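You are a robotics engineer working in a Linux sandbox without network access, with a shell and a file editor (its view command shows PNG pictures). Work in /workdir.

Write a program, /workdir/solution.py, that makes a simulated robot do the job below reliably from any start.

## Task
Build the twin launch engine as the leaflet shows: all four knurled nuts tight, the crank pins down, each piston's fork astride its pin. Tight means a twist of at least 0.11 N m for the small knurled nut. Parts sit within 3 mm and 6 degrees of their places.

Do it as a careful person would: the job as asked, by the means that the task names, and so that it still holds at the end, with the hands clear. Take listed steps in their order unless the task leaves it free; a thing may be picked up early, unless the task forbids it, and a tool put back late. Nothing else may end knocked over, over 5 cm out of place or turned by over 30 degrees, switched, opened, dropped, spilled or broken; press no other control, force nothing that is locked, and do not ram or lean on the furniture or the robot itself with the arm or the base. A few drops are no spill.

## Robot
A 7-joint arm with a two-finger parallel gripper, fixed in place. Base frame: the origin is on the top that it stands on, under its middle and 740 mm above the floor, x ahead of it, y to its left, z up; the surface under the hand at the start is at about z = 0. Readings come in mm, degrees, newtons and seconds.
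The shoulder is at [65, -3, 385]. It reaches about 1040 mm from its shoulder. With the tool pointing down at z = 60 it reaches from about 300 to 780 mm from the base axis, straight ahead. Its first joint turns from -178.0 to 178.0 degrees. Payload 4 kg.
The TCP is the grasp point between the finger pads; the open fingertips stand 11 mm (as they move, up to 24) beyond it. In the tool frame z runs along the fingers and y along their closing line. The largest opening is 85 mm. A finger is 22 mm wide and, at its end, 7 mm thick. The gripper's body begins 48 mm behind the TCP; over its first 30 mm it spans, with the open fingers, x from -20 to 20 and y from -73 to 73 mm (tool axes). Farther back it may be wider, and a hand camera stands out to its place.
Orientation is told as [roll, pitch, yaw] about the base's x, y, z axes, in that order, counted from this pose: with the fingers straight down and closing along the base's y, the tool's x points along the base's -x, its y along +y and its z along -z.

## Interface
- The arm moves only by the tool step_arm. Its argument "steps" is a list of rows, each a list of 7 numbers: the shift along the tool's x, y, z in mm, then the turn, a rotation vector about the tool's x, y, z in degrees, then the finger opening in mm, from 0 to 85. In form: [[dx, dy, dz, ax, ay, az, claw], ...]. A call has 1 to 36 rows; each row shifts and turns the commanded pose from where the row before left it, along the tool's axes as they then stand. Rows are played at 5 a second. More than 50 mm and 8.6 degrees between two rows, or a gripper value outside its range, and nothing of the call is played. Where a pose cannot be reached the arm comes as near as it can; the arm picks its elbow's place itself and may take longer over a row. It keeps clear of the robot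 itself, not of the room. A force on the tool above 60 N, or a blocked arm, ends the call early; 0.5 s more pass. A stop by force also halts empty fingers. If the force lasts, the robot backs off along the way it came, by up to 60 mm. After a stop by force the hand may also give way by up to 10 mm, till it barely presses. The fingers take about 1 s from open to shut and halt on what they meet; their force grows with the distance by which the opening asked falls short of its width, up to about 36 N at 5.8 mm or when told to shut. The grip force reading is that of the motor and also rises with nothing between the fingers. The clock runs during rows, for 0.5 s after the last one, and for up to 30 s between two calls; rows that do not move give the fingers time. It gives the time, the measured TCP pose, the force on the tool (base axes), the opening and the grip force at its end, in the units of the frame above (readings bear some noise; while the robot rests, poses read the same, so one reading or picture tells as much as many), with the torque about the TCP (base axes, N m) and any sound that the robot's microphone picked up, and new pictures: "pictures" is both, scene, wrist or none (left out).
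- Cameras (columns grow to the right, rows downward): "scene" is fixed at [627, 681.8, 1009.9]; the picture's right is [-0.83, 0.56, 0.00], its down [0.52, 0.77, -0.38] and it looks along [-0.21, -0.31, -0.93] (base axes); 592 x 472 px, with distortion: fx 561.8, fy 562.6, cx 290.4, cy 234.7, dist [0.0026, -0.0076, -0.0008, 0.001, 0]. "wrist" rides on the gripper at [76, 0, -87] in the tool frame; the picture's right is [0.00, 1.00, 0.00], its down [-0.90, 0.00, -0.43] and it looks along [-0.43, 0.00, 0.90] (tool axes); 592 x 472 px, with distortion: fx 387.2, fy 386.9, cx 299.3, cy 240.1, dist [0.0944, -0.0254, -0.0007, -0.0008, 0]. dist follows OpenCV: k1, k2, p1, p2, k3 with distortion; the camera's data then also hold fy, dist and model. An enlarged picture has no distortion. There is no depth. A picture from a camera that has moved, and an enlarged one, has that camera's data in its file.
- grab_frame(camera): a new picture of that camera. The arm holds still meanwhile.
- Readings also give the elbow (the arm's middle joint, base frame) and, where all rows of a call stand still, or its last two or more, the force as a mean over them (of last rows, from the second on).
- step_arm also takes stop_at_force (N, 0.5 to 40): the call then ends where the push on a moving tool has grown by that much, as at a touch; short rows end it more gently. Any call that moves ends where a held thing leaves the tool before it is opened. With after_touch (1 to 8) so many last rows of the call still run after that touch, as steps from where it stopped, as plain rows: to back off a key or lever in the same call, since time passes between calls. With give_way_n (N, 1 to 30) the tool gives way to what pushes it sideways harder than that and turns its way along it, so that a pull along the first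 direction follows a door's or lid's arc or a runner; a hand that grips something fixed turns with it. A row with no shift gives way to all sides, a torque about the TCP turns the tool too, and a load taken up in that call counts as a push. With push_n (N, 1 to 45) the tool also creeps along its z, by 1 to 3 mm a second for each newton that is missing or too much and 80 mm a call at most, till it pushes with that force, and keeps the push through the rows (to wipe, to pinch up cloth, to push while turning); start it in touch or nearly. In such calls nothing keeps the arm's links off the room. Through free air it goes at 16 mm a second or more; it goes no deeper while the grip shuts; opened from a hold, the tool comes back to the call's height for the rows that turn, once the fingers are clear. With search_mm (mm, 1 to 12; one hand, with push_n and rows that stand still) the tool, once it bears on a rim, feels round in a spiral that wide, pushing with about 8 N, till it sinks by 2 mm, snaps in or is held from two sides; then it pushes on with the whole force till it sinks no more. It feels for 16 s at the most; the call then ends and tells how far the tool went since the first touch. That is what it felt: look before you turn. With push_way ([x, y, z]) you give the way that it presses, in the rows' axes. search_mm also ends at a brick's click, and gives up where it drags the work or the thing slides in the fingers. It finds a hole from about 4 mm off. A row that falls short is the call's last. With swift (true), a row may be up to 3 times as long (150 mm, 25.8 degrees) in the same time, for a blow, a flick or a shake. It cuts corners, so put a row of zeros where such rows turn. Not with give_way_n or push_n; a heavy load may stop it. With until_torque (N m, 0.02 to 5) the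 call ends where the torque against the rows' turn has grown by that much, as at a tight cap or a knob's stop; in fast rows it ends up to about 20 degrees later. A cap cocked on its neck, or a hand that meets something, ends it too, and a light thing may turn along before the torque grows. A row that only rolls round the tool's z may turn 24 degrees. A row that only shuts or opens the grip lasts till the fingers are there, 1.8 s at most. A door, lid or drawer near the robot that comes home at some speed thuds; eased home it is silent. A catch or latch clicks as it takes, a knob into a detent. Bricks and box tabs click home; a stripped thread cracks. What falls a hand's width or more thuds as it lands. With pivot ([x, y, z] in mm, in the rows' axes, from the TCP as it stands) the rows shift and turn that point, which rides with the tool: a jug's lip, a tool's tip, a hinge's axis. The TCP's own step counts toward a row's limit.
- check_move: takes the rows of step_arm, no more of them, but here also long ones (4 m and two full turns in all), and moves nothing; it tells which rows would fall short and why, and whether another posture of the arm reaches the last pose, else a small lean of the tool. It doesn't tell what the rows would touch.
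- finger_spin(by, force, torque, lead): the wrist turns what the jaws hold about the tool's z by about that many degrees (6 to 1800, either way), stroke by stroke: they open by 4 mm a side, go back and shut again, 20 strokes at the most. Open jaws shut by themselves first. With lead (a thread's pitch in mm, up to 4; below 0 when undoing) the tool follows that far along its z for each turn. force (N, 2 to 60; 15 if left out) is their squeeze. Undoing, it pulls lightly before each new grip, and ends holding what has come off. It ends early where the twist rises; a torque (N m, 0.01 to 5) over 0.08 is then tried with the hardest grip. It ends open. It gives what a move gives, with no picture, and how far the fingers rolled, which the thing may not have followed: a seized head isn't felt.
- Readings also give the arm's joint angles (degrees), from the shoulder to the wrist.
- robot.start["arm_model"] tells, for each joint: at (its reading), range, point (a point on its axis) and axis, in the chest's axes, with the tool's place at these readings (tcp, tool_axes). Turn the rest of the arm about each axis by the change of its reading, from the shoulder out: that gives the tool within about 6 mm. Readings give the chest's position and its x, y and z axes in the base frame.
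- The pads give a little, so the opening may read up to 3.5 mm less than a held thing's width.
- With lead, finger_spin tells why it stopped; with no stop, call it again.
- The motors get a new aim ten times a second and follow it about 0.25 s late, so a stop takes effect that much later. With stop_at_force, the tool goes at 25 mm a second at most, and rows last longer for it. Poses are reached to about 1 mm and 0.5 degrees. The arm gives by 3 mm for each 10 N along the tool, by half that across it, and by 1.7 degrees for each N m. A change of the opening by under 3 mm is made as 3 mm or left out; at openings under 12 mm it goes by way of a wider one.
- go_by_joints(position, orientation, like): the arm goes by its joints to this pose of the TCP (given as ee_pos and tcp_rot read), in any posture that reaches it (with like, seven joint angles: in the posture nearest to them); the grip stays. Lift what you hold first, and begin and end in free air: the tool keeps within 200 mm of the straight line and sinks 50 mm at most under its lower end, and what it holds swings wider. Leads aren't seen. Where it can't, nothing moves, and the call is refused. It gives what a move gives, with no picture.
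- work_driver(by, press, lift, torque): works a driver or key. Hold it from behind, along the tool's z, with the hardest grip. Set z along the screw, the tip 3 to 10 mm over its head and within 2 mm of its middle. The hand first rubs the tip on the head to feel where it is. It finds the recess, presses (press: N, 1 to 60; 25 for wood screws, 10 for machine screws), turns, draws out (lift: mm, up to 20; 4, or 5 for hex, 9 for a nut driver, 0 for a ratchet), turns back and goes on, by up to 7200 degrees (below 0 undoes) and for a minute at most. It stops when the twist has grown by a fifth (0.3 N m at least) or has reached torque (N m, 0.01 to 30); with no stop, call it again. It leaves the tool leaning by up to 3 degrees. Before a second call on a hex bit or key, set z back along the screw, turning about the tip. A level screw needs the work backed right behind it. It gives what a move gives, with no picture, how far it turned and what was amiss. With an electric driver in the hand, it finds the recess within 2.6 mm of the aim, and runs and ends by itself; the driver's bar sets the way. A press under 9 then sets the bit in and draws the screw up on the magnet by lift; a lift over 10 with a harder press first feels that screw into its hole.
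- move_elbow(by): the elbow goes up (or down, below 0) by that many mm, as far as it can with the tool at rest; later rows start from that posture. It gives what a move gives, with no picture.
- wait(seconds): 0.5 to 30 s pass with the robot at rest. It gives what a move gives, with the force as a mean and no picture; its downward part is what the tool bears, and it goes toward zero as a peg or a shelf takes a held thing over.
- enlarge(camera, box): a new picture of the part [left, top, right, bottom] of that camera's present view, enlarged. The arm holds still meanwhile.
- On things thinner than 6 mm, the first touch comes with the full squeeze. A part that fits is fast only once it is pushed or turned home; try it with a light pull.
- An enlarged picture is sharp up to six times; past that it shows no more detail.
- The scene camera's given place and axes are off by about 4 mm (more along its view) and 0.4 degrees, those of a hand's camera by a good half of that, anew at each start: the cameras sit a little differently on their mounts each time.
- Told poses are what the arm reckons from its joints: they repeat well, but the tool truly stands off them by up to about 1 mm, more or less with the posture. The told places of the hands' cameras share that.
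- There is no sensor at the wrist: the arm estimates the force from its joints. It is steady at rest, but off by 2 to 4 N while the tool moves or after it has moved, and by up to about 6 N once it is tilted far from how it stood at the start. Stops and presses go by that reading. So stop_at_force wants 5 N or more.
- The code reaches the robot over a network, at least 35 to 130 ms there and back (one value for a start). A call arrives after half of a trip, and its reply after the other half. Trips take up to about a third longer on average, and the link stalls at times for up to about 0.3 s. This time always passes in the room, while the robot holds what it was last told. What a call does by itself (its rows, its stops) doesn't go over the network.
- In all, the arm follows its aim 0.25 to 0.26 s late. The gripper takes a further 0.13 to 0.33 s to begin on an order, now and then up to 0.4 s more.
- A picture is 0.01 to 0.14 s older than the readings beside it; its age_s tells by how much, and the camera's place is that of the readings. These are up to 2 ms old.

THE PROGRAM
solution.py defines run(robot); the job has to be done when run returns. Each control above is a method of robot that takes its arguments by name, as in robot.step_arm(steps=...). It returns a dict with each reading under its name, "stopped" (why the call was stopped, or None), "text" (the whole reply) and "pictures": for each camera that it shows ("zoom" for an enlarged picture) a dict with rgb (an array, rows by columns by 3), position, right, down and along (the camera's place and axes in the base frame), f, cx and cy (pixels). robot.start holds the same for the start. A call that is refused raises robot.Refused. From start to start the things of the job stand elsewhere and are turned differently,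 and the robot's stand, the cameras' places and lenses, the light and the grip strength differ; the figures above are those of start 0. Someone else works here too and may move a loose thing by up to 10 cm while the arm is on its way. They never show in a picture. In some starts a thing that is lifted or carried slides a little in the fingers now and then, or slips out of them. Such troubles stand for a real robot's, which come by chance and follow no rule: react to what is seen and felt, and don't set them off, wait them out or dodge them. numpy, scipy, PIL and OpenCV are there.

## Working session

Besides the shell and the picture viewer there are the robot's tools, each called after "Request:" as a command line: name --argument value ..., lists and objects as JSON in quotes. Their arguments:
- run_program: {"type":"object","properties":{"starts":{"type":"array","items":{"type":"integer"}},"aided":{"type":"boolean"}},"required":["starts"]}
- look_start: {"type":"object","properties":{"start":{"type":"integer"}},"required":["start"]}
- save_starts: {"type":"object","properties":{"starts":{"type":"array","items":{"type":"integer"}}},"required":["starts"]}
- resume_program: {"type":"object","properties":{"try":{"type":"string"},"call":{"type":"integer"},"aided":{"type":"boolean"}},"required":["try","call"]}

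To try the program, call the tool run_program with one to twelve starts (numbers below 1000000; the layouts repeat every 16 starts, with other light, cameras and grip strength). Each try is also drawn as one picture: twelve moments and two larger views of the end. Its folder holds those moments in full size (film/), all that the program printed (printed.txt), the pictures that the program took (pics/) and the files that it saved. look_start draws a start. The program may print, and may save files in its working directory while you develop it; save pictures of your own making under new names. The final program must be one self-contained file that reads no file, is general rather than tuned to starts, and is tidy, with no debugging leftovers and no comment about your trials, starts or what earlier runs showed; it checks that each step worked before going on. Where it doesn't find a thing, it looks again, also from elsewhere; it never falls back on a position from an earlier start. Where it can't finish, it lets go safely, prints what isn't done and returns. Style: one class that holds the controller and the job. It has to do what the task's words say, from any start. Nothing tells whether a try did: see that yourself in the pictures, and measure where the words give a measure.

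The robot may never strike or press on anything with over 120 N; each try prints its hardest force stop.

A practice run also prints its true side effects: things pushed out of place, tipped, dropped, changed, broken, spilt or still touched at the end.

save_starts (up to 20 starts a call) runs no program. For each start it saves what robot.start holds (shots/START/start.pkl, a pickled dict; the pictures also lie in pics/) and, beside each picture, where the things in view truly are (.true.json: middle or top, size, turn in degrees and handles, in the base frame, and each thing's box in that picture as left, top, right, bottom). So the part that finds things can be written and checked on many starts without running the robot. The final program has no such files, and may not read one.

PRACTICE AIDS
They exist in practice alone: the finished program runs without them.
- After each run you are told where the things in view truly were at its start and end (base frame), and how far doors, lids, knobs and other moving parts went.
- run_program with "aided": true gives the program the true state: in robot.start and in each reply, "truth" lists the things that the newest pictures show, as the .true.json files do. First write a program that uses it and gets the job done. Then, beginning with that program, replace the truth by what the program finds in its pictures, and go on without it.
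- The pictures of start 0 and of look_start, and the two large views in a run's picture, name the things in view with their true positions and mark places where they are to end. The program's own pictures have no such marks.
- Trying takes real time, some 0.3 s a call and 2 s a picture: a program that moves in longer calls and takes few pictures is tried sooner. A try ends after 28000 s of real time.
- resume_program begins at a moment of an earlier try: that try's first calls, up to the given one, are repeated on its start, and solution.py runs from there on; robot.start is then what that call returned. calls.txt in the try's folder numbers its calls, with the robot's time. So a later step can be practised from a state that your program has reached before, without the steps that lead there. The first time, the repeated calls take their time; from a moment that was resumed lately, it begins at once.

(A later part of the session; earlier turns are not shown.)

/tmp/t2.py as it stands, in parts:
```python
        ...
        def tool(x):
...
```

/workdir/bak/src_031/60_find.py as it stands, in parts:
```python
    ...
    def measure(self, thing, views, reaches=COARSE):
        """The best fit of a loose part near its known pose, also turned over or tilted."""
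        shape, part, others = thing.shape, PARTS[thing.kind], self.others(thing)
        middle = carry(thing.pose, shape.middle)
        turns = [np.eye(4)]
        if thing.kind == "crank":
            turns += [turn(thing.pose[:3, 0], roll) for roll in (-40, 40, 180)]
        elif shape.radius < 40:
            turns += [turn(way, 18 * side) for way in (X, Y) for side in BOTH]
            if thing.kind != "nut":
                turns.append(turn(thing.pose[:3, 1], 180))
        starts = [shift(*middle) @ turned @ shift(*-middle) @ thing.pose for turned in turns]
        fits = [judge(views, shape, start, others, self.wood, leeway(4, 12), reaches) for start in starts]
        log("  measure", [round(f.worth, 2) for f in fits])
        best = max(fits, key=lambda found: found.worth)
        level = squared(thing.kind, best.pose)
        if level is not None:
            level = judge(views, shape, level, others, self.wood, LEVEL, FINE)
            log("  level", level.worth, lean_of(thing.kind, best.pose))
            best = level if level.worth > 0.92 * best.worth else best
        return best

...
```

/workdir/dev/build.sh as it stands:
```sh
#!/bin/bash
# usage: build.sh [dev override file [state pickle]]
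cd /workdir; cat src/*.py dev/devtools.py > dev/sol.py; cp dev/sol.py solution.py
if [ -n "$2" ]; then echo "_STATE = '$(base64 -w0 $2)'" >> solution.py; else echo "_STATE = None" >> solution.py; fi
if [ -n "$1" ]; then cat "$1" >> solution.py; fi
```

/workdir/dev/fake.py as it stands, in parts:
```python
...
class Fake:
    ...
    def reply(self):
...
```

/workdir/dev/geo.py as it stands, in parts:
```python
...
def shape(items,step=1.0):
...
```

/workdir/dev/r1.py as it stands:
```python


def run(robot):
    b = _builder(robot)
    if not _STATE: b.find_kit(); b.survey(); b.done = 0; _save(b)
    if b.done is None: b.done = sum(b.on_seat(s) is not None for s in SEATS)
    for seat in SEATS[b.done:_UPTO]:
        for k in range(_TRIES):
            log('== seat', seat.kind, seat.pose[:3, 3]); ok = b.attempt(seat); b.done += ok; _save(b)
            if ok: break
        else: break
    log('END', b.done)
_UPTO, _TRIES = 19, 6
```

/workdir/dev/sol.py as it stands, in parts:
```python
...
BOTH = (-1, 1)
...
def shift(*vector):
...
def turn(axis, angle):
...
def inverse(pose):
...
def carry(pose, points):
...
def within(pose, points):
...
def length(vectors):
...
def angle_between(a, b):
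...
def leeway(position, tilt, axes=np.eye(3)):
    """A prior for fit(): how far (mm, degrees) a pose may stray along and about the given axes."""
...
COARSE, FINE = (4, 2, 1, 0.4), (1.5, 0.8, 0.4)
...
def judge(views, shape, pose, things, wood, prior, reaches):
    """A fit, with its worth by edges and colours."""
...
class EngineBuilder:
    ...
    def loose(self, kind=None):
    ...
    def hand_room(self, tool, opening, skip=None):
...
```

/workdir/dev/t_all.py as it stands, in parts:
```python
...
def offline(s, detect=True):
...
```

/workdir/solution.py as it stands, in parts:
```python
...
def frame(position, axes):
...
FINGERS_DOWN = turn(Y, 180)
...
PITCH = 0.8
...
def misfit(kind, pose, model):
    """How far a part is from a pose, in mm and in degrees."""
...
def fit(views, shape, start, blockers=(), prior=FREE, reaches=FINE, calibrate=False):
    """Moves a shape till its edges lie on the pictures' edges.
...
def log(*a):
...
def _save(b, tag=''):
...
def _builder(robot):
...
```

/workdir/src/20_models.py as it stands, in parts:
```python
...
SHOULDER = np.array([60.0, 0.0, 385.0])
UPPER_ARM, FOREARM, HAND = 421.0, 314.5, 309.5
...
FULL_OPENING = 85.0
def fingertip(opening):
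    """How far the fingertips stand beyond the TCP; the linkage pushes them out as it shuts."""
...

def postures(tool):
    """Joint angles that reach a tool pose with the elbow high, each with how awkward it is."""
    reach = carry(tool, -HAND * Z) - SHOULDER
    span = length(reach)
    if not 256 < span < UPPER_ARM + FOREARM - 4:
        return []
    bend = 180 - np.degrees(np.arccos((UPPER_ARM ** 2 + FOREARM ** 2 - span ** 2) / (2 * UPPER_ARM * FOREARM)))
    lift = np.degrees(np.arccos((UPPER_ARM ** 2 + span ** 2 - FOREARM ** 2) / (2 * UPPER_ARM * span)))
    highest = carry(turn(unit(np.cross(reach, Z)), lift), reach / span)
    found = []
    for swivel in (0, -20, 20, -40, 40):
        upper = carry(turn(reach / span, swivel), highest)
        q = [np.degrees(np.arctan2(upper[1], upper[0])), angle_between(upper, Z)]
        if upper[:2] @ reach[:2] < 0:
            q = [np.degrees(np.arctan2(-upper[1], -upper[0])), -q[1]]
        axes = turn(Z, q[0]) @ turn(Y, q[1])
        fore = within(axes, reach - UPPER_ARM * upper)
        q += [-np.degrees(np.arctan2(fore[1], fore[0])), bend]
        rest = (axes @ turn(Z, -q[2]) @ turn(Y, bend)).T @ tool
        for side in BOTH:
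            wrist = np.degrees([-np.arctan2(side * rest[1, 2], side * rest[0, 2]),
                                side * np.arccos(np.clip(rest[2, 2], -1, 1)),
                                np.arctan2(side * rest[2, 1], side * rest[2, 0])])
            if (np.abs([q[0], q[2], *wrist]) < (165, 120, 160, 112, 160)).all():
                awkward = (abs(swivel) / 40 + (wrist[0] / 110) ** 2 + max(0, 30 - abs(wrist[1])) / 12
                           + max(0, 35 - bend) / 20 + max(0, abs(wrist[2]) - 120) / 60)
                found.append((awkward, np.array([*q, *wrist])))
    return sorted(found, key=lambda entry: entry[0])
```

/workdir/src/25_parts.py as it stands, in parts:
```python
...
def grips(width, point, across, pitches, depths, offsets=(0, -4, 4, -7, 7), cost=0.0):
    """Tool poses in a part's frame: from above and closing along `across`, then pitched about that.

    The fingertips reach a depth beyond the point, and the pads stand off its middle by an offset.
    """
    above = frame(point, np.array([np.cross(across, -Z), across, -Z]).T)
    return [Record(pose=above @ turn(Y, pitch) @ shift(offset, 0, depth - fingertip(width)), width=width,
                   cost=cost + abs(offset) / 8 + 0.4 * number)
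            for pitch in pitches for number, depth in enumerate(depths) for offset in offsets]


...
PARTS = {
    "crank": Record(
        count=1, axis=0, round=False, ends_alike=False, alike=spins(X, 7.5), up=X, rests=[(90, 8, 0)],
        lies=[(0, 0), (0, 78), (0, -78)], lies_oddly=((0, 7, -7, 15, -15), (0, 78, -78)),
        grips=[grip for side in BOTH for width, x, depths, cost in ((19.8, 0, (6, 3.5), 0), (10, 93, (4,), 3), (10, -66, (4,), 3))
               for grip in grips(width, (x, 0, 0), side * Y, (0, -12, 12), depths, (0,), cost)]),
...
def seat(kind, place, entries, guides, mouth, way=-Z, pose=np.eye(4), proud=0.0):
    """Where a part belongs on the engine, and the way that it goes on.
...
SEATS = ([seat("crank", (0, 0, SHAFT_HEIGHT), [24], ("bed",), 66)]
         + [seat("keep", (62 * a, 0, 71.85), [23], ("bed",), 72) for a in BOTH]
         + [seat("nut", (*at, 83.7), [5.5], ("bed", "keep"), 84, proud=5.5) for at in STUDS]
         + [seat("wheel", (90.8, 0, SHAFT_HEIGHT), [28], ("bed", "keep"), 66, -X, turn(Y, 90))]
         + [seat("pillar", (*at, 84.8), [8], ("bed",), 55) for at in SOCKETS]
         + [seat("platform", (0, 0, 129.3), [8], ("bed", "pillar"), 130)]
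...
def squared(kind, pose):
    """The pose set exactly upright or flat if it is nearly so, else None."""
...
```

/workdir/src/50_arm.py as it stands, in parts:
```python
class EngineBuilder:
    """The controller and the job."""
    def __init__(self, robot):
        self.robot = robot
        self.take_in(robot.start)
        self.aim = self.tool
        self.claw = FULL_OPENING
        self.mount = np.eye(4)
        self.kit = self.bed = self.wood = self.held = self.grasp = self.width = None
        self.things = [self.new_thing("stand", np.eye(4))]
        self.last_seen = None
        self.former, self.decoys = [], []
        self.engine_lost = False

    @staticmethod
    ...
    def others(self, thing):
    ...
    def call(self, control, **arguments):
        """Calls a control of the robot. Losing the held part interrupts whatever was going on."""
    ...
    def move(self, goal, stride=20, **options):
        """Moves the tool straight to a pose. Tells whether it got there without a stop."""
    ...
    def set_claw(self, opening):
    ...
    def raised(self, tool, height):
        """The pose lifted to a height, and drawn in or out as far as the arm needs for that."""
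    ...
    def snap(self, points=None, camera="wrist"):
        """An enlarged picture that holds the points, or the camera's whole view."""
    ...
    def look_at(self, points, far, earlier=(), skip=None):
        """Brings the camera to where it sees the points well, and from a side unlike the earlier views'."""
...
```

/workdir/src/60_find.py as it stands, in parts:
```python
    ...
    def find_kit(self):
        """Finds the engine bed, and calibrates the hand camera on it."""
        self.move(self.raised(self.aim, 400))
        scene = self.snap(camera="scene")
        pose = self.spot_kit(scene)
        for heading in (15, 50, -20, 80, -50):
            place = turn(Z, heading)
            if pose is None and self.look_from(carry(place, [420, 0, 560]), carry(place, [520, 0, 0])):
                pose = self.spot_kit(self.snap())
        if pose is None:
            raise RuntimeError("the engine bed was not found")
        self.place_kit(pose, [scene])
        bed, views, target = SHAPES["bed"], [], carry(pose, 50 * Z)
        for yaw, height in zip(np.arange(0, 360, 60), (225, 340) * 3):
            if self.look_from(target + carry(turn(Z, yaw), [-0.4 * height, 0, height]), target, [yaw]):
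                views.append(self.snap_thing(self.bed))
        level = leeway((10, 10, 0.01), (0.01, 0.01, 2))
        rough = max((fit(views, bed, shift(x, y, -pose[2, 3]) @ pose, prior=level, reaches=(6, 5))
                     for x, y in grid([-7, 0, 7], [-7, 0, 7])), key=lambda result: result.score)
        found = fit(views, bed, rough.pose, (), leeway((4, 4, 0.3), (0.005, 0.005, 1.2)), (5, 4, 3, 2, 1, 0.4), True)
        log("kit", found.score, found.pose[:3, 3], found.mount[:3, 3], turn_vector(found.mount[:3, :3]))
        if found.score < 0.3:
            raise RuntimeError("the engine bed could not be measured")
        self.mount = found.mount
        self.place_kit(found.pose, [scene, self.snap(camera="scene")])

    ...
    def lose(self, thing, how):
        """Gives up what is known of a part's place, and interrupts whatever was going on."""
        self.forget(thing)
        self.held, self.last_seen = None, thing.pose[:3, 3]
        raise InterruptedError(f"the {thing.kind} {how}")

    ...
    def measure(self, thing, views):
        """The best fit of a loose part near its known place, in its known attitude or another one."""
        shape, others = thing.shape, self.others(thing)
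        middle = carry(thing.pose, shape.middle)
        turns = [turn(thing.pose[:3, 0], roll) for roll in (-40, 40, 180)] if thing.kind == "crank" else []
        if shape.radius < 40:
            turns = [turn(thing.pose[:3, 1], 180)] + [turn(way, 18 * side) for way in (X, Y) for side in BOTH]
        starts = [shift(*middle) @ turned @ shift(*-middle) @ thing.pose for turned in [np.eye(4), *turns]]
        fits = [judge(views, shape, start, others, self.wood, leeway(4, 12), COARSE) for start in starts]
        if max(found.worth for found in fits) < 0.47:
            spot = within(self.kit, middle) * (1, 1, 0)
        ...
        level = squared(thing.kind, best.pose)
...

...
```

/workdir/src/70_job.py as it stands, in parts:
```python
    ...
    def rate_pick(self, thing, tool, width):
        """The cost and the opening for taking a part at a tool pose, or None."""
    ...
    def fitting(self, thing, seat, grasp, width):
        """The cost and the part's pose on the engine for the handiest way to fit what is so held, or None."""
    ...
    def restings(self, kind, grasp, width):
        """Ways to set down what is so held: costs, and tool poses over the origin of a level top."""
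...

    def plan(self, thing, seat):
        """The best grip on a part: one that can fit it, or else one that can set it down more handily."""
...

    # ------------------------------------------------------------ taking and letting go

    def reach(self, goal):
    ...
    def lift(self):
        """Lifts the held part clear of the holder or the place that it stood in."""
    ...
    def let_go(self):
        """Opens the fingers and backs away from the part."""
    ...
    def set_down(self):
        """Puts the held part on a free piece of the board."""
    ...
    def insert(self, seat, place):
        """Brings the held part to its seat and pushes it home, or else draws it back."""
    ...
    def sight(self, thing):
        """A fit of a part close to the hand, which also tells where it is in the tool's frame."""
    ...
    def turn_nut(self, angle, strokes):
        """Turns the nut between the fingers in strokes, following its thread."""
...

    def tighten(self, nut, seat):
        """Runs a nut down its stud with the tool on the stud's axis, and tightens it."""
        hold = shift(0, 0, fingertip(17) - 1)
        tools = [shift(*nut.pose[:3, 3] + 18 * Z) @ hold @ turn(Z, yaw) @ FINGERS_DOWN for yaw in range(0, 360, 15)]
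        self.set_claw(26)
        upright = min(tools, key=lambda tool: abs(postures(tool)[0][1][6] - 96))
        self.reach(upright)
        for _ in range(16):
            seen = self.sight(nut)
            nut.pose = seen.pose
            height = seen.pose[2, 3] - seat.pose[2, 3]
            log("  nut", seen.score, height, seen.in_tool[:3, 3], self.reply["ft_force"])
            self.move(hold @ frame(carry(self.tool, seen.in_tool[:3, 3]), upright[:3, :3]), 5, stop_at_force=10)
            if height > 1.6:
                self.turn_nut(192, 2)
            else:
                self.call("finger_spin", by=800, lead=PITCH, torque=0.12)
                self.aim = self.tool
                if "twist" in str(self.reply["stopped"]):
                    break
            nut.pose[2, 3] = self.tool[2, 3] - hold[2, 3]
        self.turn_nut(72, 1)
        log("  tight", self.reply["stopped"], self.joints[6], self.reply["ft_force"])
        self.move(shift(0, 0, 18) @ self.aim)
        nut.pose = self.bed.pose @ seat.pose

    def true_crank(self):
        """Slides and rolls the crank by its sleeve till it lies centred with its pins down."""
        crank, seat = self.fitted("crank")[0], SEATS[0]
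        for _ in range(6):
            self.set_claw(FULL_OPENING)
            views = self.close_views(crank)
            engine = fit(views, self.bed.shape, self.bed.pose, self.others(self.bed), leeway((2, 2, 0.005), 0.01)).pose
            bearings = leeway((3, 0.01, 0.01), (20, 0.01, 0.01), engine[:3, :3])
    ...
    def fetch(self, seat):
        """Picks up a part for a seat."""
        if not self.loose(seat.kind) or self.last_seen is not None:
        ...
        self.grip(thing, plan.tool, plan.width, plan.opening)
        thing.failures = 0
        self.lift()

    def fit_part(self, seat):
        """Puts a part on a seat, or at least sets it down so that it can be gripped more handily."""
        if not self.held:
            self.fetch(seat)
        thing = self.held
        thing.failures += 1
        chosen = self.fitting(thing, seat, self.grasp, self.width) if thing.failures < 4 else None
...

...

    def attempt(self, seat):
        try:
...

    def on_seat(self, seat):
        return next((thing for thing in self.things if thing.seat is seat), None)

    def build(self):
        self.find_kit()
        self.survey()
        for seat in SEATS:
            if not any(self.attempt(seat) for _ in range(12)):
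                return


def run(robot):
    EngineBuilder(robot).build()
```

```bash
cd /workdir && export OMP_NUM_THREADS=1 OPENBLAS_NUM_THREADS=1 && python3 - <<'E'
p='src/25_parts.py'; s=open(p).read()
s=s.replace('''depth - fingertip(width)), width=width,
                   cost=cost + abs(offset) / 8 + 0.4 * number)''','''depth - fingertip(width)), width=width,
                   contact=np.array([-offset, 0, fingertip(width) - depth]), cost=cost + abs(offset) / 8 + 0.4 * number)''')
open(p,'w').write(s)

p='src/20_models.py'; s=open(p).read()
s=s.replace('''def postures(tool):''','''def reach_left(tools):
    """How much farther the arm could stretch at tool poses."""
    return UPPER_ARM + FOREARM - 4 - length(tools[..., :3, 3] - HAND * tools[..., :3, 2] - SHOULDER)


def postures(tool):''')
s=s.replace("if not 256 < span < UPPER_ARM + FOREARM - 4:","if span < 256 or reach_left(tool) < 0:")
open(p,'w').write(s)

p='src/60_find.py'; s=open(p).read()
a=s.index('        turns = [turn(thing.pose[:3, 0], roll)'); b=s.index('        fits = [judge(views, shape, start, others, self.wood, leeway(4, 12), COARSE) for start in starts]')
s=s[:a]+'''        turns = [np.eye(4)]
        if shape.radius < 40:
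            turns += [turn(thing.pose[:3, 1], 180)] + [turn(way, 18 * side) for way in (X, Y) for side in BOTH]
        starts = [shift(*middle) @ turned @ shift(*-middle) @ thing.pose for turned in turns]
        if thing.kind == "crank":
            starts = [thing.pose @ turn(Z, end) @ turn(X, roll) for end in (0, 180) for roll in (0, -40, 40, 180)]
'''+s[b:]
open(p,'w').write(s)

p='src/70_job.py'; s=open(p).read()
a=s.index('    def plan(self, thing, seat):'); b=s.index('    # ------------------------------------------------------------ taking and letting go')
s=s[:a]+'''    def eased(self, thing, grip, tool, trials):
        """The room and the pose that random trials find near a cramped grip, which may end a little askew."""
        contact, tip, random = carry(tool, grip.contact), fingertip(grip.width), np.random.default_rng(0)
        axis, best = thing.pose[:3, 2], Record(room=-np.inf, tool=tool, width=grip.width, askew=0)
        for size in np.r_[0, np.geomspace(1, 0.15, trials)]:
            twist, (dx, dz) = random.normal(0, 9 * size, 3), random.normal(0, 2 * size, 2)
            trial = shift(*contact) @ turn(twist, 1) @ shift(*-contact) @ best.tool @ shift(dx, 0, dz)
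            x, _, z = within(trial, contact)
            askew = (abs(90 - angle_between(trial[:3, 1], axis)) if PARTS[thing.kind].round
                     else angle_between(trial[:3, 1], tool[:3, 1]))
            if abs(x) < 9 and grip.contact[2] - 3 < z < min(grip.contact[2] + 3, tip - 1.5) and askew * grip.width < 170:
                room = min(reach_left(trial) / 5, self.hand_room(trial, min(grip.width + 5, FULL_OPENING))) - askew / 25
                if room > best.room:
                    best = Record(room=room, tool=trial, width=grip.width, askew=askew)
        return best

    def plan(self, thing, seat):
        """The best grip on a part: one that can fit it, or else one that can set it down more handily."""
        part = PARTS[thing.kind]
        tools = thing.pose @ part.alike[:, None] @ np.array([grip.pose for grip in part.grips])
        tilts = np.degrees(np.arccos(np.clip(-tools[..., 2, 2], -1, 1)))
        priors = tilts / 30 + 3 * np.abs(tools[..., 2, 1]) + [grip.cost for grip in part.grips]
        choices = [Record(prior=priors[alike, number], number=number, grip=part.grips[number], tool=tools[alike, number])
                   for alike, number in np.argwhere((tilts < 68) & (reach_left(tools) > 0))]
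        choices.sort(key=lambda choice: choice.prior)
        for direct in (True, False):
            sequels, found = {}, []
            for choice in choices:
                grip, number = choice.grip, choice.number
                if choice.prior > min([plan.cost - 1 for plan in found] + [20]) or len(found) > 40:
                    break
                if sequels.get(number, True) is None:
                    continue
                if not hasattr(choice, "rated"):
                    choice.rated = self.rate_pick(thing, choice.tool, grip.width)
                if choice.rated and number not in sequels:
                    grasp = inverse(grip.pose)
                    sequels[number] = (self.fitting(thing, seat, grasp, grip.width) if direct else
                                       next(iter(self.restings(thing.kind, grasp, grip.width)), None))
                if choice.rated and sequels[number]:
                    found.append(Record(cost=choice.prior + choice.rated[0] + sequels[number][0], tool=choice.tool,
                                        width=grip.width, opening=choice.rated[1], direct=direct))
            if found:
                return min(found, key=lambda plan: plan.cost)
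        roomiest = sorted(choices[::1 + len(choices) // 400], key=lambda c: -self.eased(thing, c.grip, c.tool, 0).room)
        for plan in sorted((self.eased(thing, c.grip, c.tool, 500) for c in roomiest[:6]), key=lambda plan: -plan.room):
            rated = self.rate_pick(thing, plan.tool, plan.width)
            if rated:
                plan.cost, plan.opening, plan.direct = *rated, False
                return plan
        return None

'''+s[b:]
s=s.replace('''        """Picks up a part for a seat."""''','''        """Picks up a part for a seat. Tells whether the grip is meant to fit it."""''')
s=s.replace('''        thing.failures = 0
        self.lift()
''','''        thing.failures = 0
        self.lift()
        return plan.direct
''')
s=s.replace('''        if not self.held:
            self.fetch(seat)
        thing = self.held
''','''        if not self.held and not self.fetch(seat):
            return self.set_down()
        thing = self.held
''')
open(p,'w').write(s)
E
dev/build.sh dev/r1.py; cat > /tmp/t3.py <<'E'
import sys; sys.path.insert(0,'/workdir/dev')
from t_all import *
for s,pl in ((4,(-244,-117)),(9,(-176,-6)),(5,(-313,-203)),(5,(-364,-200))):
    b,d=offline(s,False)
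    t=min(b.loose('nut'),key=lambda t:length(within(b.kit,t.pose[:3,3])[:2]-pl))
    t.pose=squared('nut',t.pose); t.pose[2,3]=round(t.pose[2,3]/6)*6
    t0=time.time(); p=b.plan(t,SEATS[3])
    print(s,time.time()-t0,p and {k:v for k,v in vars(p).items() if k!='tool'},p and (within(p.tool,carry(t.pose,[0,0,1])),angle_between(p.tool[:3,2],-Z),reach_left(p.tool)))
E
python3 /tmp/t3.py
```

```text
4 13.982421875 {'room': np.float64(2.1714075933242807), 'width': 16.9, 'askew': np.float64(2.8211529102811284), 'cost': np.float64(2.188820173344057), 'opening': 28.9, 'direct': False} (array([ 2.33,  0.  , 22.67]), np.float64(8.858303203658087), np.float64(11.42126854867763))
9 6.184035062789917 {'cost': np.float64(3.4972541113325475), 'width': 16.9, 'opening': 28.9, 'direct': True} (array([-0.  ,  0.  , 21.83]), np.float64(8.537736462515939e-07), np.float64(446.05565358614064))
5 8.426692008972168 {'room': np.float64(2.2857206203858533), 'width': 16.9, 'askew': np.float64(3.459173207970622), 'cost': np.float64(1.8839462960708202), 'opening': 28.9, 'direct': False} (array([-8.97,  0.  , 22.53]), np.float64(41.39095770244661), np.float64(14.255532237938723))
5 7.5538647174835205 {'room': np.float64(1.18219045506659), 'width': 16.9, 'askew': np.float64(9.96566982879088), 'cost': np.float64(2.9936120076385793), 'opening': 28.9, 'direct': False} (array([ 8.98,  0.  , 22.76]), np.float64(42.55707036421251), np.float64(10.284247726313538))
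```

```bash
cd /workdir && export OMP_NUM_THREADS=1 OPENBLAS_NUM_THREADS=1 && python3 - <<'E'
p='src/70_job.py'; s=open(p).read()
a=s.index('    def tighten(self, nut, seat):'); b=s.index('    def true_crank(self):')
s=s[:a]+'''    def tighten(self, nut, seat):
        """Runs a nut down its stud with the tool on the stud's axis, and tightens it."""
        hold = shift(0, 0, fingertip(17) - 1)
        tools = [shift(*nut.pose[:3, 3] + 18 * Z) @ hold @ turn(Z, yaw) @ FINGERS_DOWN for yaw in range(0, 360, 15)]
        upright = min(tools, key=lambda tool: abs(postures(tool)[0][1][6] - 96) if postures(tool) else np.inf)
        self.set_claw(26)
        self.reach(upright)
        tight = False
        for _ in range(16):
            seen = self.sight(nut)
            height = seen.pose[2, 3] - seat.pose[2, 3]
            log("  nut", seen.score, height, seen.in_tool[:3, 3], self.reply["ft_force"])
            if seen.worth < 0.17:
                self.move(shift(0, 0, 18) @ self.aim)
                self.lose(nut, "is no longer on its stud")
            nut.pose = seen.pose
            if tight:
                break
            self.move(hold @ frame(carry(self.tool, seen.in_tool[:3, 3]), upright[:3, :3]), 5, stop_at_force=10)
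            if height > 1.6:
                self.turn_nut(192, 2)
            else:
                tight = "twist" in str(self.call("finger_spin", by=800, lead=PITCH, torque=0.12)["stopped"])
                self.aim = self.tool
                if tight:
                    self.turn_nut(72, 1)
            nut.pose[2, 3] = self.tool[2, 3] - hold[2, 3]
        self.move(shift(0, 0, 18) @ self.aim)
        if not tight or height > 2:
            raise InterruptedError("the nut did not get tight")
        nut.pose = self.bed.pose @ seat.pose

'''+s[b:]
a=s.index('    def attempt(self, seat):')
s=s[:a]+'''    def on_seat(self, seat):
        return next((thing for thing in self.things if thing.seat is seat), None)

    def attempt(self, action, *arguments):
        """Tries an action once. Tells whether it ran through and did not say that it is unfinished."""
        try:
            return action(*arguments) is not False
        except (InterruptedError, self.robot.Refused) as trouble:
            log("TROUBLE", trouble)
            self.trouble = str(trouble)
            return False

    def persist(self, times, action, *arguments):
        return any(self.attempt(action, *arguments) for _ in range(times))

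    def misplaced(self):
        """The fitted parts that a last look from three sides does not show on their seats."""
        views, points = [], np.vstack([carry(t.pose, t.shape.points) for t in self.things if t.seat])
        self.set_claw(FULL_OPENING)
        for _ in range(3):
            if self.look_at(points, 330, views):
                self.call("wait", seconds=0.5)
                views.append(self.snap(points))
        engine = fit(views, self.bed.shape, self.bed.pose, self.others(self.bed), leeway((2, 2, 0.005), 0.3), COARSE).pose
        result = []
        for thing in [thing for thing in self.things if thing.seat]:
            place = engine @ thing.seat.pose
            found = fit(views, thing.shape, place, self.others(thing), leeway(1.5, 3), COARSE)
            off, askew = misfit(thing.kind, found.pose, place)
            log("  last", thing.kind, found.score, found.extent, off, askew)
            if found.extent > 100 and (found.score < 0.12 or off > 3 or askew > 6):
                result.append(thing.kind)
        return result

    def stand_back(self):
        """Lets go of what is still held, on the board if it can, and takes the hand clear."""
        if self.held and not self.persist(3, lambda: self.set_down() if self.held else None):
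            self.move(shift(0, 0, -self.aim[2, 3]) @ self.aim, 5, stop_at_force=6)
            self.let_go()
        self.move(self.raised(self.aim, 400))

    def build(self):
        """Does the whole job, and prints what is not done."""
        undone = list(SEATS)
        if self.persist(3, self.find_kit) and self.persist(3, self.survey):
            while undone and self.persist(12, self.step, undone[0]):
                undone.pop(0)
        if undone:
            print(f"Not done, because {self.trouble}:", ", ".join(seat.kind for seat in undone))
        else:
            self.attempt(lambda: print("Out of place at the last look:", ", ".join(self.misplaced()) or "nothing"))
        self.persist(2, self.stand_back)


def run(robot):
    EngineBuilder(robot).build()
'''
open(p,'w').write(s)
p='src/60_find.py'; s=open(p).read()
s=s.replace("RuntimeError","InterruptedError")
open(p,'w').write(s)
p='src/50_arm.py'; s=open(p).read()
s=s.replace("        self.engine_lost = False\n","        self.engine_lost, self.trouble = False, \"it could not be gripped handily\"\n",1)
open(p,'w').write(s)
E
cat > dev/r1.py <<'E'


def run(robot):
    b = _builder(robot)
    if not _STATE:
        assert b.persist(3, b.find_kit) and b.persist(3, b.survey)
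        b.done = 0; _save(b)
    for seat in SEATS[b.done:_UPTO]:
        for k in range(_TRIES):
            log('== seat', seat.kind, seat.pose[:3, 3]); ok = b.attempt(b.step, seat); b.done += ok; _save(b)
            if ok: break
        else: break
    if b.done == 19: b.attempt(lambda: log('misplaced', b.misplaced()))
    b.persist(2, b.stand_back)
    log('END', b.done)
_UPTO, _TRIES = 19, 7
E
dev/build.sh dev/r1.py; python3 -c "
import solution"
```

```text
(no output)
```

Request:
run_program --starts '[0,2,4,5,7,8,10,12]'

```text
start 0: the program ran to its end; ended at 504 s after 299 calls; force stops 0; side effects: none; picture: runs/032_start0/film.png
truly, at the start (base frame, mm): bright twin crank middle [479.0, 423.0, 21.0], turned 45.0 degrees; brass bearing keep middle [592.0, 268.0, 18.0], turned -103.0 degrees; brass bearing keep middle [601.0, 404.0, 18.0], turned -122.0 degrees; maroon disc wheel middle [261.0, 356.0, 48.0], turned 127.0 degrees; turned pillar middle [628.0, 363.0, 61.0], turned -180.0 degrees; turned pillar middle [628.0, 313.0, 61.0], turned -180.0 degrees; turned pillar middle [581.0, 363.0, 61.0], turned -180.0 degrees; turned pillar middle [581.0, 313.0, 61.0], turned -180.0 degrees; maroon cylinder platform middle [687.0, 213.0, 24.0], turned -180.0 degrees; lagged cylinder middle [170.0, 339.0, 38.0], turned -140.0 degrees; fork-ended piston middle [230.0, 220.0, 87.0], turned -180.0 degrees; brass gland head middle [184.0, 173.0, 23.0], turned 175.0 degrees; lagged cylinder middle [91.0, 264.0, 38.0], turned 24.0 degrees; fork-ended piston middle [140.0, 220.0, 87.0], turned 180.0 degrees; brass gland head middle [74.0, 443.0, 23.0], turned 71.0 degrees; small knurled nut middle [789.0, 394.0, 18.0], turned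 6.0 degrees
truly, at the end (base frame, mm): bright twin crank middle [412.0, 267.0, 65.0], turned -180.0 degrees; brass bearing keep middle [592.0, 268.0, 18.0], turned -103.0 degrees; brass bearing keep middle [601.0, 404.0, 18.0], turned -122.0 degrees; maroon disc wheel middle [261.0, 356.0, 48.0], turned 127.0 degrees; turned pillar middle [628.0, 363.0, 61.0], turned -180.0 degrees; turned pillar middle [628.0, 313.0, 61.0], turned -180.0 degrees; turned pillar middle [581.0, 363.0, 61.0], turned -180.0 degrees; turned pillar middle [581.0, 313.0, 61.0], turned -180.0 degrees; maroon cylinder platform middle [687.0, 213.0, 24.0], turned -180.0 degrees; lagged cylinder middle [170.0, 339.0, 38.0], turned -140.0 degrees; fork-ended piston middle [230.0, 220.0, 87.0], turned -180.0 degrees; brass gland head middle [184.0, 173.0, 23.0], turned 175.0 degrees; lagged cylinder middle [91.0, 264.0, 38.0], turned 24.0 degrees; fork-ended piston middle [140.0, 220.0, 87.0], turned -180.0 degrees; brass gland head middle [74.0, 443.0, 23.0], turned 71.0 degrees; small knurled nut middle [789.0, 394.0, 18.0], turned 6.0 degrees

start 2: the program ran to its end; ended at 772 s after 454 calls; force stops 0; side effects: none; picture: runs/032_start2/film.png
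truly, at the start (base frame, mm): bright twin crank middle [560.0, 326.0, 30.0], turned 90.0 degrees; brass bearing keep middle [428.0, 151.0, 18.0], turned -167.0 degrees; brass bearing keep middle [440.0, 70.0, 18.0], turned -24.0 degrees; maroon disc wheel middle [395.0, 563.0, 48.0], turned -109.0 degrees; turned pillar middle [513.0, 122.0, 61.0], turned 90.0 degrees; turned pillar middle [463.0, 122.0, 61.0], turned 90.0 degrees; turned pillar middle [513.0, 169.0, 61.0], turned 90.0 degrees; turned pillar middle [463.0, 169.0, 61.0], turned 90.0 degrees; maroon cylinder platform middle [363.0, 63.0, 24.0], turned 90.0 degrees; lagged cylinder middle [586.0, 556.0, 38.0], turned 0.0 degrees; fork-ended piston middle [370.0, 520.0, 87.0], turned 90.0 degrees; brass gland head middle [317.0, 480.0, 23.0], turned 39.0 degrees; lagged cylinder middle [516.0, 668.0, 38.0], turned -141.0 degrees; fork-ended piston middle [370.0, 610.0, 87.0], turned 90.0 degrees; brass gland head middle [438.0, 666.0, 23.0], turned -6.0 degrees; small knurled nut middle [332.0, -25.0, 18.0], turned -53.0 degrees
truly, at the end (base frame, mm): bright twin crank middle [420.0, 338.0, 62.0], turned 90.0 degrees; brass bearing keep middle [420.0, 263.0, 72.0], turned 90.0 degrees; brass bearing keep middle [420.0, 387.0, 72.0], turned -90.0 degrees; maroon disc wheel middle [395.0, 564.0, 48.0], turned -109.0 degrees; turned pillar middle [513.0, 122.0, 61.0], turned 90.0 degrees; turned pillar middle [463.0, 122.0, 61.0], turned 90.0 degrees; turned pillar middle [513.0, 169.0, 61.0], turned 90.0 degrees; turned pillar middle [463.0, 169.0, 61.0], turned 90.0 degrees; maroon cylinder platform middle [363.0, 63.0, 24.0], turned 90.0 degrees; lagged cylinder middle [586.0, 556.0, 38.0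], turned 0.0 degrees; fork-ended piston middle [370.0, 520.0, 87.0], turned 90.0 degrees; brass gland head middle [317.0, 480.0, 23.0], turned 39.0 degrees; lagged cylinder middle [516.0, 668.0, 38.0], turned -142.0 degrees; fork-ended piston middle [370.0, 610.0, 87.0], turned 90.0 degrees; brass gland head middle [438.0, 666.0, 23.0], turned -6.0 degrees; small knurled nut middle [332.0, -24.0, 18.0], turned -53.0 degrees

start 4: the program ran to its end; ended at 2304 s after 1260 calls; force stops 0; side effects: none; picture: runs/032_start4/film.png
truly, at the start (base frame, mm): bright twin crank middle [660.0, 61.0, 30.0], turned 135.0 degrees; brass bearing keep middle [883.0, -195.0, 18.0], turned -18.0 degrees; brass bearing keep middle [832.0, -324.0, 8.0], turned -41.0 degrees; maroon disc wheel middle [466.0, 131.0, 48.0], turned 147.0 degrees; turned pillar middle [771.0, -116.0, 61.0], turned 135.0 degrees; turned pillar middle [736.0, -152.0, 61.0], turned 135.0 degrees; turned pillar middle [738.0, -83.0, 61.0], turned 135.0 degrees; turned pillar middle [703.0, -119.0, 61.0], turned 135.0 degrees; maroon cylinder platform middle [707.0, -264.0, 24.0], turned 135.0 degrees; lagged cylinder middle [565.0, 216.0, 38.0], turned -135.0 degrees; fork-ended piston middle [389.0, 64.0, 87.0], turned 135.0 degrees; brass gland head middle [449.0, -85.0, 23.0], turned -55.0 degrees; lagged cylinder middle [406.0, 288.0, 38.0], turned -91.0 degrees; fork-ended piston middle [325.0, 127.0, 87.0], turned 135.0 degrees; brass gland head middle [288.0, 181.0, 23.0], turned 46.0 degrees; small knurled nut middle [760.0, -211.0, 18.0], turned 7.0 degrees
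truly, at the end (base frame, mm): bright twin crank middle [554.0, -29.0, 62.0], turned 135.0 degrees; brass bearing keep middle [607.0, -82.0, 72.0], turned 135.0 degrees; brass bearing keep middle [520.0, 6.0, 72.0], turned 135.0 degrees; maroon disc wheel middle [499.0, 26.0, 65.0], turned 135.0 degrees; turned pillar middle [518.0, -22.0, 85.0], turned 169.0 degrees; turned pillar middle [547.0, 7.0, 85.0], turned 23.0 degrees; turned pillar middle [578.0, -84.0, 85.0], turned -158.0 degrees; turned pillar middle [608.0, -54.0, 85.0], turned 171.0 degrees; maroon cylinder platform middle [563.0, -38.0, 129.0], turned 135.0 degrees; lagged cylinder middle [580.0, -55.0, 153.0], turned -147.0 degrees; fork-ended piston middle [580.0, -55.0, 123.0], turned 130.0 degrees; brass gland head middle [580.0, -54.0, 183.0], turned 19.0 degrees; lagged cylinder middle [546.0, -21.0, 153.0], turned -70.0 degrees; fork-ended piston middle [546.0, -21.0, 123.0], turned 131.0 degrees; brass gland head middle [546.0, -20.0, 183.0], turned -165.0 degrees; small knurled nut middle [592.0, -97.0, 84.0], turned -27.0 degrees

start 5: the program ran to its end; ended at 1726 s after 859 calls; force stops 0; side effects: none; picture: runs/032_start5/film.png
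truly, at the start (base frame, mm): bright twin crank middle [374.0, 560.0, 30.0], turned -180.0 degrees; brass bearing keep middle [736.0, 507.0, 18.0], turned 171.0 degrees; brass bearing keep middle [532.0, 409.0, 18.0], turned -172.0 degrees; maroon disc wheel middle [207.0, 496.0, 48.0], turned -10.0 degrees; turned pillar middle [578.0, 513.0, 61.0], turned 180.0 degrees; turned pillar middle [578.0, 463.0, 61.0], turned 180.0 degrees; turned pillar middle [531.0, 513.0, 61.0], turned -180.0 degrees; turned pillar middle [531.0, 463.0, 61.0], turned 180.0 degrees; maroon cylinder platform middle [637.0, 363.0, 24.0], turned -180.0 degrees; lagged cylinder middle [182.0, 257.0, 19.0], turned 0.0 degrees; fork-ended piston middle [180.0, 370.0, 87.0], turned -180.0 degrees; brass gland head middle [253.0, 323.0, 23.0], turned 3.0 degrees; lagged cylinder middle [33.0, 417.0, 38.0], turned -115.0 degrees; fork-ended piston middle [90.0, 370.0, 87.0], turned -180.0 degrees; brass gland head middle [52.0, 622.0, 13.0], turned 175.0 degrees; small knurled nut middle [688.0, 622.0, 6.0], turned 103.0 degrees
truly, at the end (base frame, mm): bright twin crank middle [361.0, 420.0, 62.0], turned 180.0 degrees; brass bearing keep middle [312.0, 420.0, 72.0], turned -180.0 degrees; brass bearing keep middle [437.0, 420.0, 72.0], turned 180.0 degrees; maroon disc wheel middle [283.0, 420.0, 65.0], turned 0.0 degrees; turned pillar middle [331.0, 399.0, 85.0], turned -60.0 degrees; turned pillar middle [332.0, 441.0, 85.0], turned -166.0 degrees; turned pillar middle [417.0, 399.0, 85.0], turned -104.0 degrees; turned pillar middle [417.0, 441.0, 85.0], turned -170.0 degrees; maroon cylinder platform middle [375.0, 420.0, 129.0], turned -180.0 degrees; lagged cylinder middle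 [183.0, 257.0, 19.0], turned 0.0 degrees; fork-ended piston middle [180.0, 370.0, 87.0], turned 180.0 degrees; brass gland head middle [253.0, 323.0, 23.0], turned 2.0 degrees; lagged cylinder middle [33.0, 417.0, 38.0], turned -115.0 degrees; fork-ended piston middle [90.0, 370.0, 87.0], turned 180.0 degrees; brass gland head middle [51.0, 623.0, 13.0], turned 175.0 degrees; small knurled nut middle [313.0, 441.0, 84.0], turned -174.0 degrees

start 7: the program ran to its end; ended at 1793 s after 967 calls; force stops 0; side effects: none; picture: runs/032_start7/film.png
truly, at the start (base frame, mm): bright twin crank middle [554.0, 96.0, 30.0], turned 135.0 degrees; brass bearing keep middle [763.0, -196.0, 18.0], turned 38.0 degrees; brass bearing keep middle [716.0, -124.0, 18.0], turned 172.0 degrees; maroon disc wheel middle [382.0, 217.0, 48.0], turned 57.0 degrees; turned pillar middle [665.0, -81.0, 61.0], turned 135.0 degrees; turned pillar middle [630.0, -117.0, 61.0], turned 135.0 degrees; turned pillar middle [632.0, -48.0, 61.0], turned 135.0 degrees; turned pillar middle [597.0, -83.0, 61.0], turned 135.0 degrees; maroon cylinder platform middle [601.0, -229.0, 24.0], turned 135.0 degrees; lagged cylinder middle [236.0, 76.0, 38.0], turned -148.0 degrees; fork-ended piston middle [283.0, 99.0, 87.0], turned 135.0 degrees; brass gland head middle [301.0, 152.0, 23.0], turned -21.0 degrees; lagged cylinder middle [303.0, 343.0, 38.0], turned -94.0 degrees; fork-ended piston middle [219.0, 163.0, 87.0], turned 135.0 degrees; brass gland head middle [231.0, 236.0, 23.0], turned 80.0 degrees; small knurled nut middle [739.0, -66.0, 18.0], turned 159.0 degrees
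truly, at the end (base frame, mm): bright twin crank middle [447.0, 6.0, 62.0], turned 135.0 degrees; brass bearing keep middle [412.0, 41.0, 72.0], turned 134.0 degrees; brass bearing keep middle [500.0, -47.0, 72.0], turned 135.0 degrees; maroon disc wheel middle [392.0, 61.0, 65.0], turned -45.0 degrees; turned pillar middle [411.0, 12.0, 85.0], turned -178.0 degrees; turned pillar middle [441.0, 42.0, 85.0], turned -160.0 degrees; turned pillar middle [472.0, -48.0, 85.0], turned -154.0 degrees; turned pillar middle [501.0, -19.0, 85.0], turned 168.0 degrees; maroon cylinder platform middle [456.0, -3.0, 129.0], turned 135.0 degrees; lagged cylinder middle [473.0, -20.0, 153.0], turned -77.0 degrees; fork-ended piston middle [473.0, -19.0, 123.0], turned 131.0 degrees; brass gland head middle [300.0, 153.0, 23.0], turned -21.0 degrees; lagged cylinder middle [439.0, 14.0, 153.0], turned -67.0 degrees; fork-ended piston middle [439.0, 15.0, 123.0], turned 132.0 degrees; brass gland head middle [231.0, 236.0, 23.0], turned 80.0 degrees; small knurled nut middle [515.0, -32.0, 84.0], turned 116.0 degrees

start 8: the program ran to its end; ended at 493 s after 305 calls; force stops 0; side effects: none; picture: runs/032_start8/film.png
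truly, at the start (base frame, mm): bright twin crank middle [559.0, -5.0, 21.0], turned 101.0 degrees; brass bearing keep middle [678.0, -281.0, 18.0], turned 18.0 degrees; brass bearing keep middle [755.0, -212.0, 18.0], turned 100.0 degrees; maroon disc wheel middle [388.0, -138.0, 48.0], turned 157.0 degrees; turned pillar middle [665.0, -152.0, 61.0], turned 135.0 degrees; turned pillar middle [630.0, -187.0, 61.0], turned 135.0 degrees; turned pillar middle [632.0, -119.0, 61.0], turned 135.0 degrees; turned pillar middle [597.0, -154.0, 61.0], turned 135.0 degrees; maroon cylinder platform middle [601.0, -300.0, 24.0], turned 135.0 degrees; lagged cylinder middle [244.0, -22.0, 38.0], turned -112.0 degrees; fork-ended piston middle [283.0, 28.0, 87.0], turned 135.0 degrees; brass gland head middle [339.0, 46.0, 23.0], turned 75.0 degrees; lagged cylinder middle [355.0, 202.0, 38.0], turned 20.0 degrees; fork-ended piston middle [219.0, 92.0, 87.0], turned 135.0 degrees; brass gland head middle [264.0, 273.0, 16.0], turned 39.0 degrees; small knurled nut middle [729.0, -87.0, 18.0], turned -28.0 degrees
truly, at the end (base frame, mm): bright twin crank middle [449.0, -62.0, 65.0], turned 135.0 degrees; brass bearing keep middle [678.0, -281.0, 18.0], turned 18.0 degrees; brass bearing keep middle [755.0, -212.0, 18.0], turned 100.0 degrees; maroon disc wheel middle [388.0, -138.0, 48.0], turned 157.0 degrees; turned pillar middle [665.0, -152.0, 61.0], turned 135.0 degrees; turned pillar middle [630.0, -187.0, 61.0], turned 135.0 degrees; turned pillar middle [632.0, -119.0, 61.0], turned 135.0 degrees; turned pillar middle [597.0, -154.0, 61.0], turned 135.0 degrees; maroon cylinder platform middle [601.0, -300.0, 24.0], turned 135.0 degrees; lagged cylinder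 middle [244.0, -22.0, 38.0], turned -112.0 degrees; fork-ended piston middle [283.0, 28.0, 87.0], turned 135.0 degrees; brass gland head middle [339.0, 46.0, 23.0], turned 75.0 degrees; lagged cylinder middle [355.0, 202.0, 38.0], turned 20.0 degrees; fork-ended piston middle [219.0, 92.0, 87.0], turned 135.0 degrees; brass gland head middle [264.0, 273.0, 16.0], turned 39.0 degrees; small knurled nut middle [729.0, -87.0, 18.0], turned -28.0 degrees

start 10: the program ran to its end; ended at 1985 s after 1006 calls; force stops 0; side effects: none; picture: runs/032_start10/film.png
truly, at the start (base frame, mm): bright twin crank middle [590.0, 61.0, 30.0], turned 135.0 degrees; brass bearing keep middle [815.0, -101.0, 18.0], turned -140.0 degrees; brass bearing keep middle [815.0, -227.0, 18.0], turned -165.0 degrees; maroon disc wheel middle [422.0, 108.0, 48.0], turned -44.0 degrees; turned pillar middle [701.0, -116.0, 61.0], turned 135.0 degrees; turned pillar middle [665.0, -152.0, 61.0], turned 135.0 degrees; turned pillar middle [668.0, -83.0, 61.0], turned 135.0 degrees; turned pillar middle [632.0, -119.0, 61.0], turned 135.0 degrees; maroon cylinder platform middle [637.0, -264.0, 24.0], turned 135.0 degrees; lagged cylinder middle [351.0, 104.0, 38.0], turned 128.0 degrees; fork-ended piston middle [318.0, 64.0, 87.0], turned 135.0 degrees; brass gland head middle [326.0, -61.0, 15.0], turned -19.0 degrees; lagged cylinder middle [388.0, 313.0, 38.0], turned -10.0 degrees; fork-ended piston middle [255.0, 127.0, 87.0], turned 135.0 degrees; brass gland head middle [288.0, 301.0, 13.0], turned 150.0 degrees; small knurled nut middle [646.0, -178.0, 18.0], turned -146.0 degrees
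truly, at the end (base frame, mm): bright twin crank middle [482.0, -29.0, 62.0], turned 135.0 degrees; brass bearing keep middle [535.0, -82.0, 72.0], turned -45.0 degrees; brass bearing keep middle [448.0, 6.0, 72.0], turned -46.0 degrees; maroon disc wheel middle [427.0, 26.0, 65.0], turned -45.0 degrees; turned pillar middle [446.0, -23.0, 85.0], turned 93.0 degrees; turned pillar middle [476.0, 7.0, 85.0], turned 104.0 degrees; turned pillar middle [507.0, -84.0, 85.0], turned 135.0 degrees; turned pillar middle [537.0, -54.0, 85.0], turned 139.0 degrees; maroon cylinder platform middle [492.0, -38.0, 129.0], turned 135.0 degrees; lagged cylinder middle [509.0, -55.0, 153.0], turned 126.0 degrees; fork-ended piston middle [508.0, -55.0, 123.0], turned 131.0 degrees; brass gland head middle [326.0, -62.0, 13.0], turned -13.0 degrees; lagged cylinder middle [474.0, -21.0, 153.0], turned -70.0 degrees; fork-ended piston middle [474.0, -22.0, 123.0], turned 132.0 degrees; brass gland head middle [288.0, 302.0, 13.0], turned 150.0 degrees; small knurled nut middle [550.0, -67.0, 84.0], turned 121.0 degrees

start 12: the program ran to its end; ended at 2059 s after 1048 calls; force stops 0; side effects: none; picture: runs/032_start12/film.png
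truly, at the start (base frame, mm): bright twin crank middle [489.0, 177.0, 25.0], turned 153.0 degrees; brass bearing keep middle [767.0, -165.0, 18.0], turned 43.0 degrees; brass bearing keep middle [686.0, 3.0, 18.0], turned 71.0 degrees; maroon disc wheel middle [222.0, -15.0, 11.0], turned -110.0 degrees; turned pillar middle [665.0, -81.0, 61.0], turned 135.0 degrees; turned pillar middle [630.0, -116.0, 61.0], turned 135.0 degrees; turned pillar middle [632.0, -48.0, 61.0], turned 135.0 degrees; turned pillar middle [597.0, -83.0, 61.0], turned 135.0 degrees; maroon cylinder platform middle [601.0, -229.0, 24.0], turned 135.0 degrees; lagged cylinder middle [588.0, 86.0, 38.0], turned 63.0 degrees; fork-ended piston middle [283.0, 99.0, 87.0], turned 135.0 degrees; brass gland head middle [396.0, 144.0, 23.0], turned -44.0 degrees; lagged cylinder middle [347.0, 328.0, 38.0], turned 70.0 degrees; fork-ended piston middle [219.0, 163.0, 87.0], turned 135.0 degrees; brass gland head middle [294.0, 293.0, 23.0], turned -147.0 degrees; small knurled nut middle [745.0, -258.0, 6.0], turned 169.0 degrees
truly, at the end (base frame, mm): bright twin crank middle [447.0, 6.0, 62.0], turned 135.0 degrees; brass bearing keep middle [412.0, 41.0, 72.0], turned 135.0 degrees; brass bearing keep middle [500.0, -47.0, 72.0], turned -45.0 degrees; maroon disc wheel middle [392.0, 61.0, 65.0], turned -45.0 degrees; turned pillar middle [411.0, 13.0, 85.0], turned 123.0 degrees; turned pillar middle [440.0, 42.0, 85.0], turned -171.0 degrees; turned pillar middle [472.0, -48.0, 85.0], turned 101.0 degrees; turned pillar middle [501.0, -19.0, 85.0], turned 157.0 degrees; maroon cylinder platform middle [456.0, -3.0, 129.0], turned 135.0 degrees; lagged cylinder middle [473.0,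 -20.0, 153.0], turned 36.0 degrees; fork-ended piston middle [473.0, -19.0, 123.0], turned -49.0 degrees; brass gland head middle [473.0, -20.0, 183.0], turned -133.0 degrees; lagged cylinder middle [439.0, 14.0, 153.0], turned 12.0 degrees; fork-ended piston middle [438.0, 14.0, 123.0], turned 133.0 degrees; brass gland head middle [439.0, 14.0, 183.0], turned -147.0 degrees; small knurled nut middle [427.0, 56.0, 84.0], turned -20.0 degrees
```

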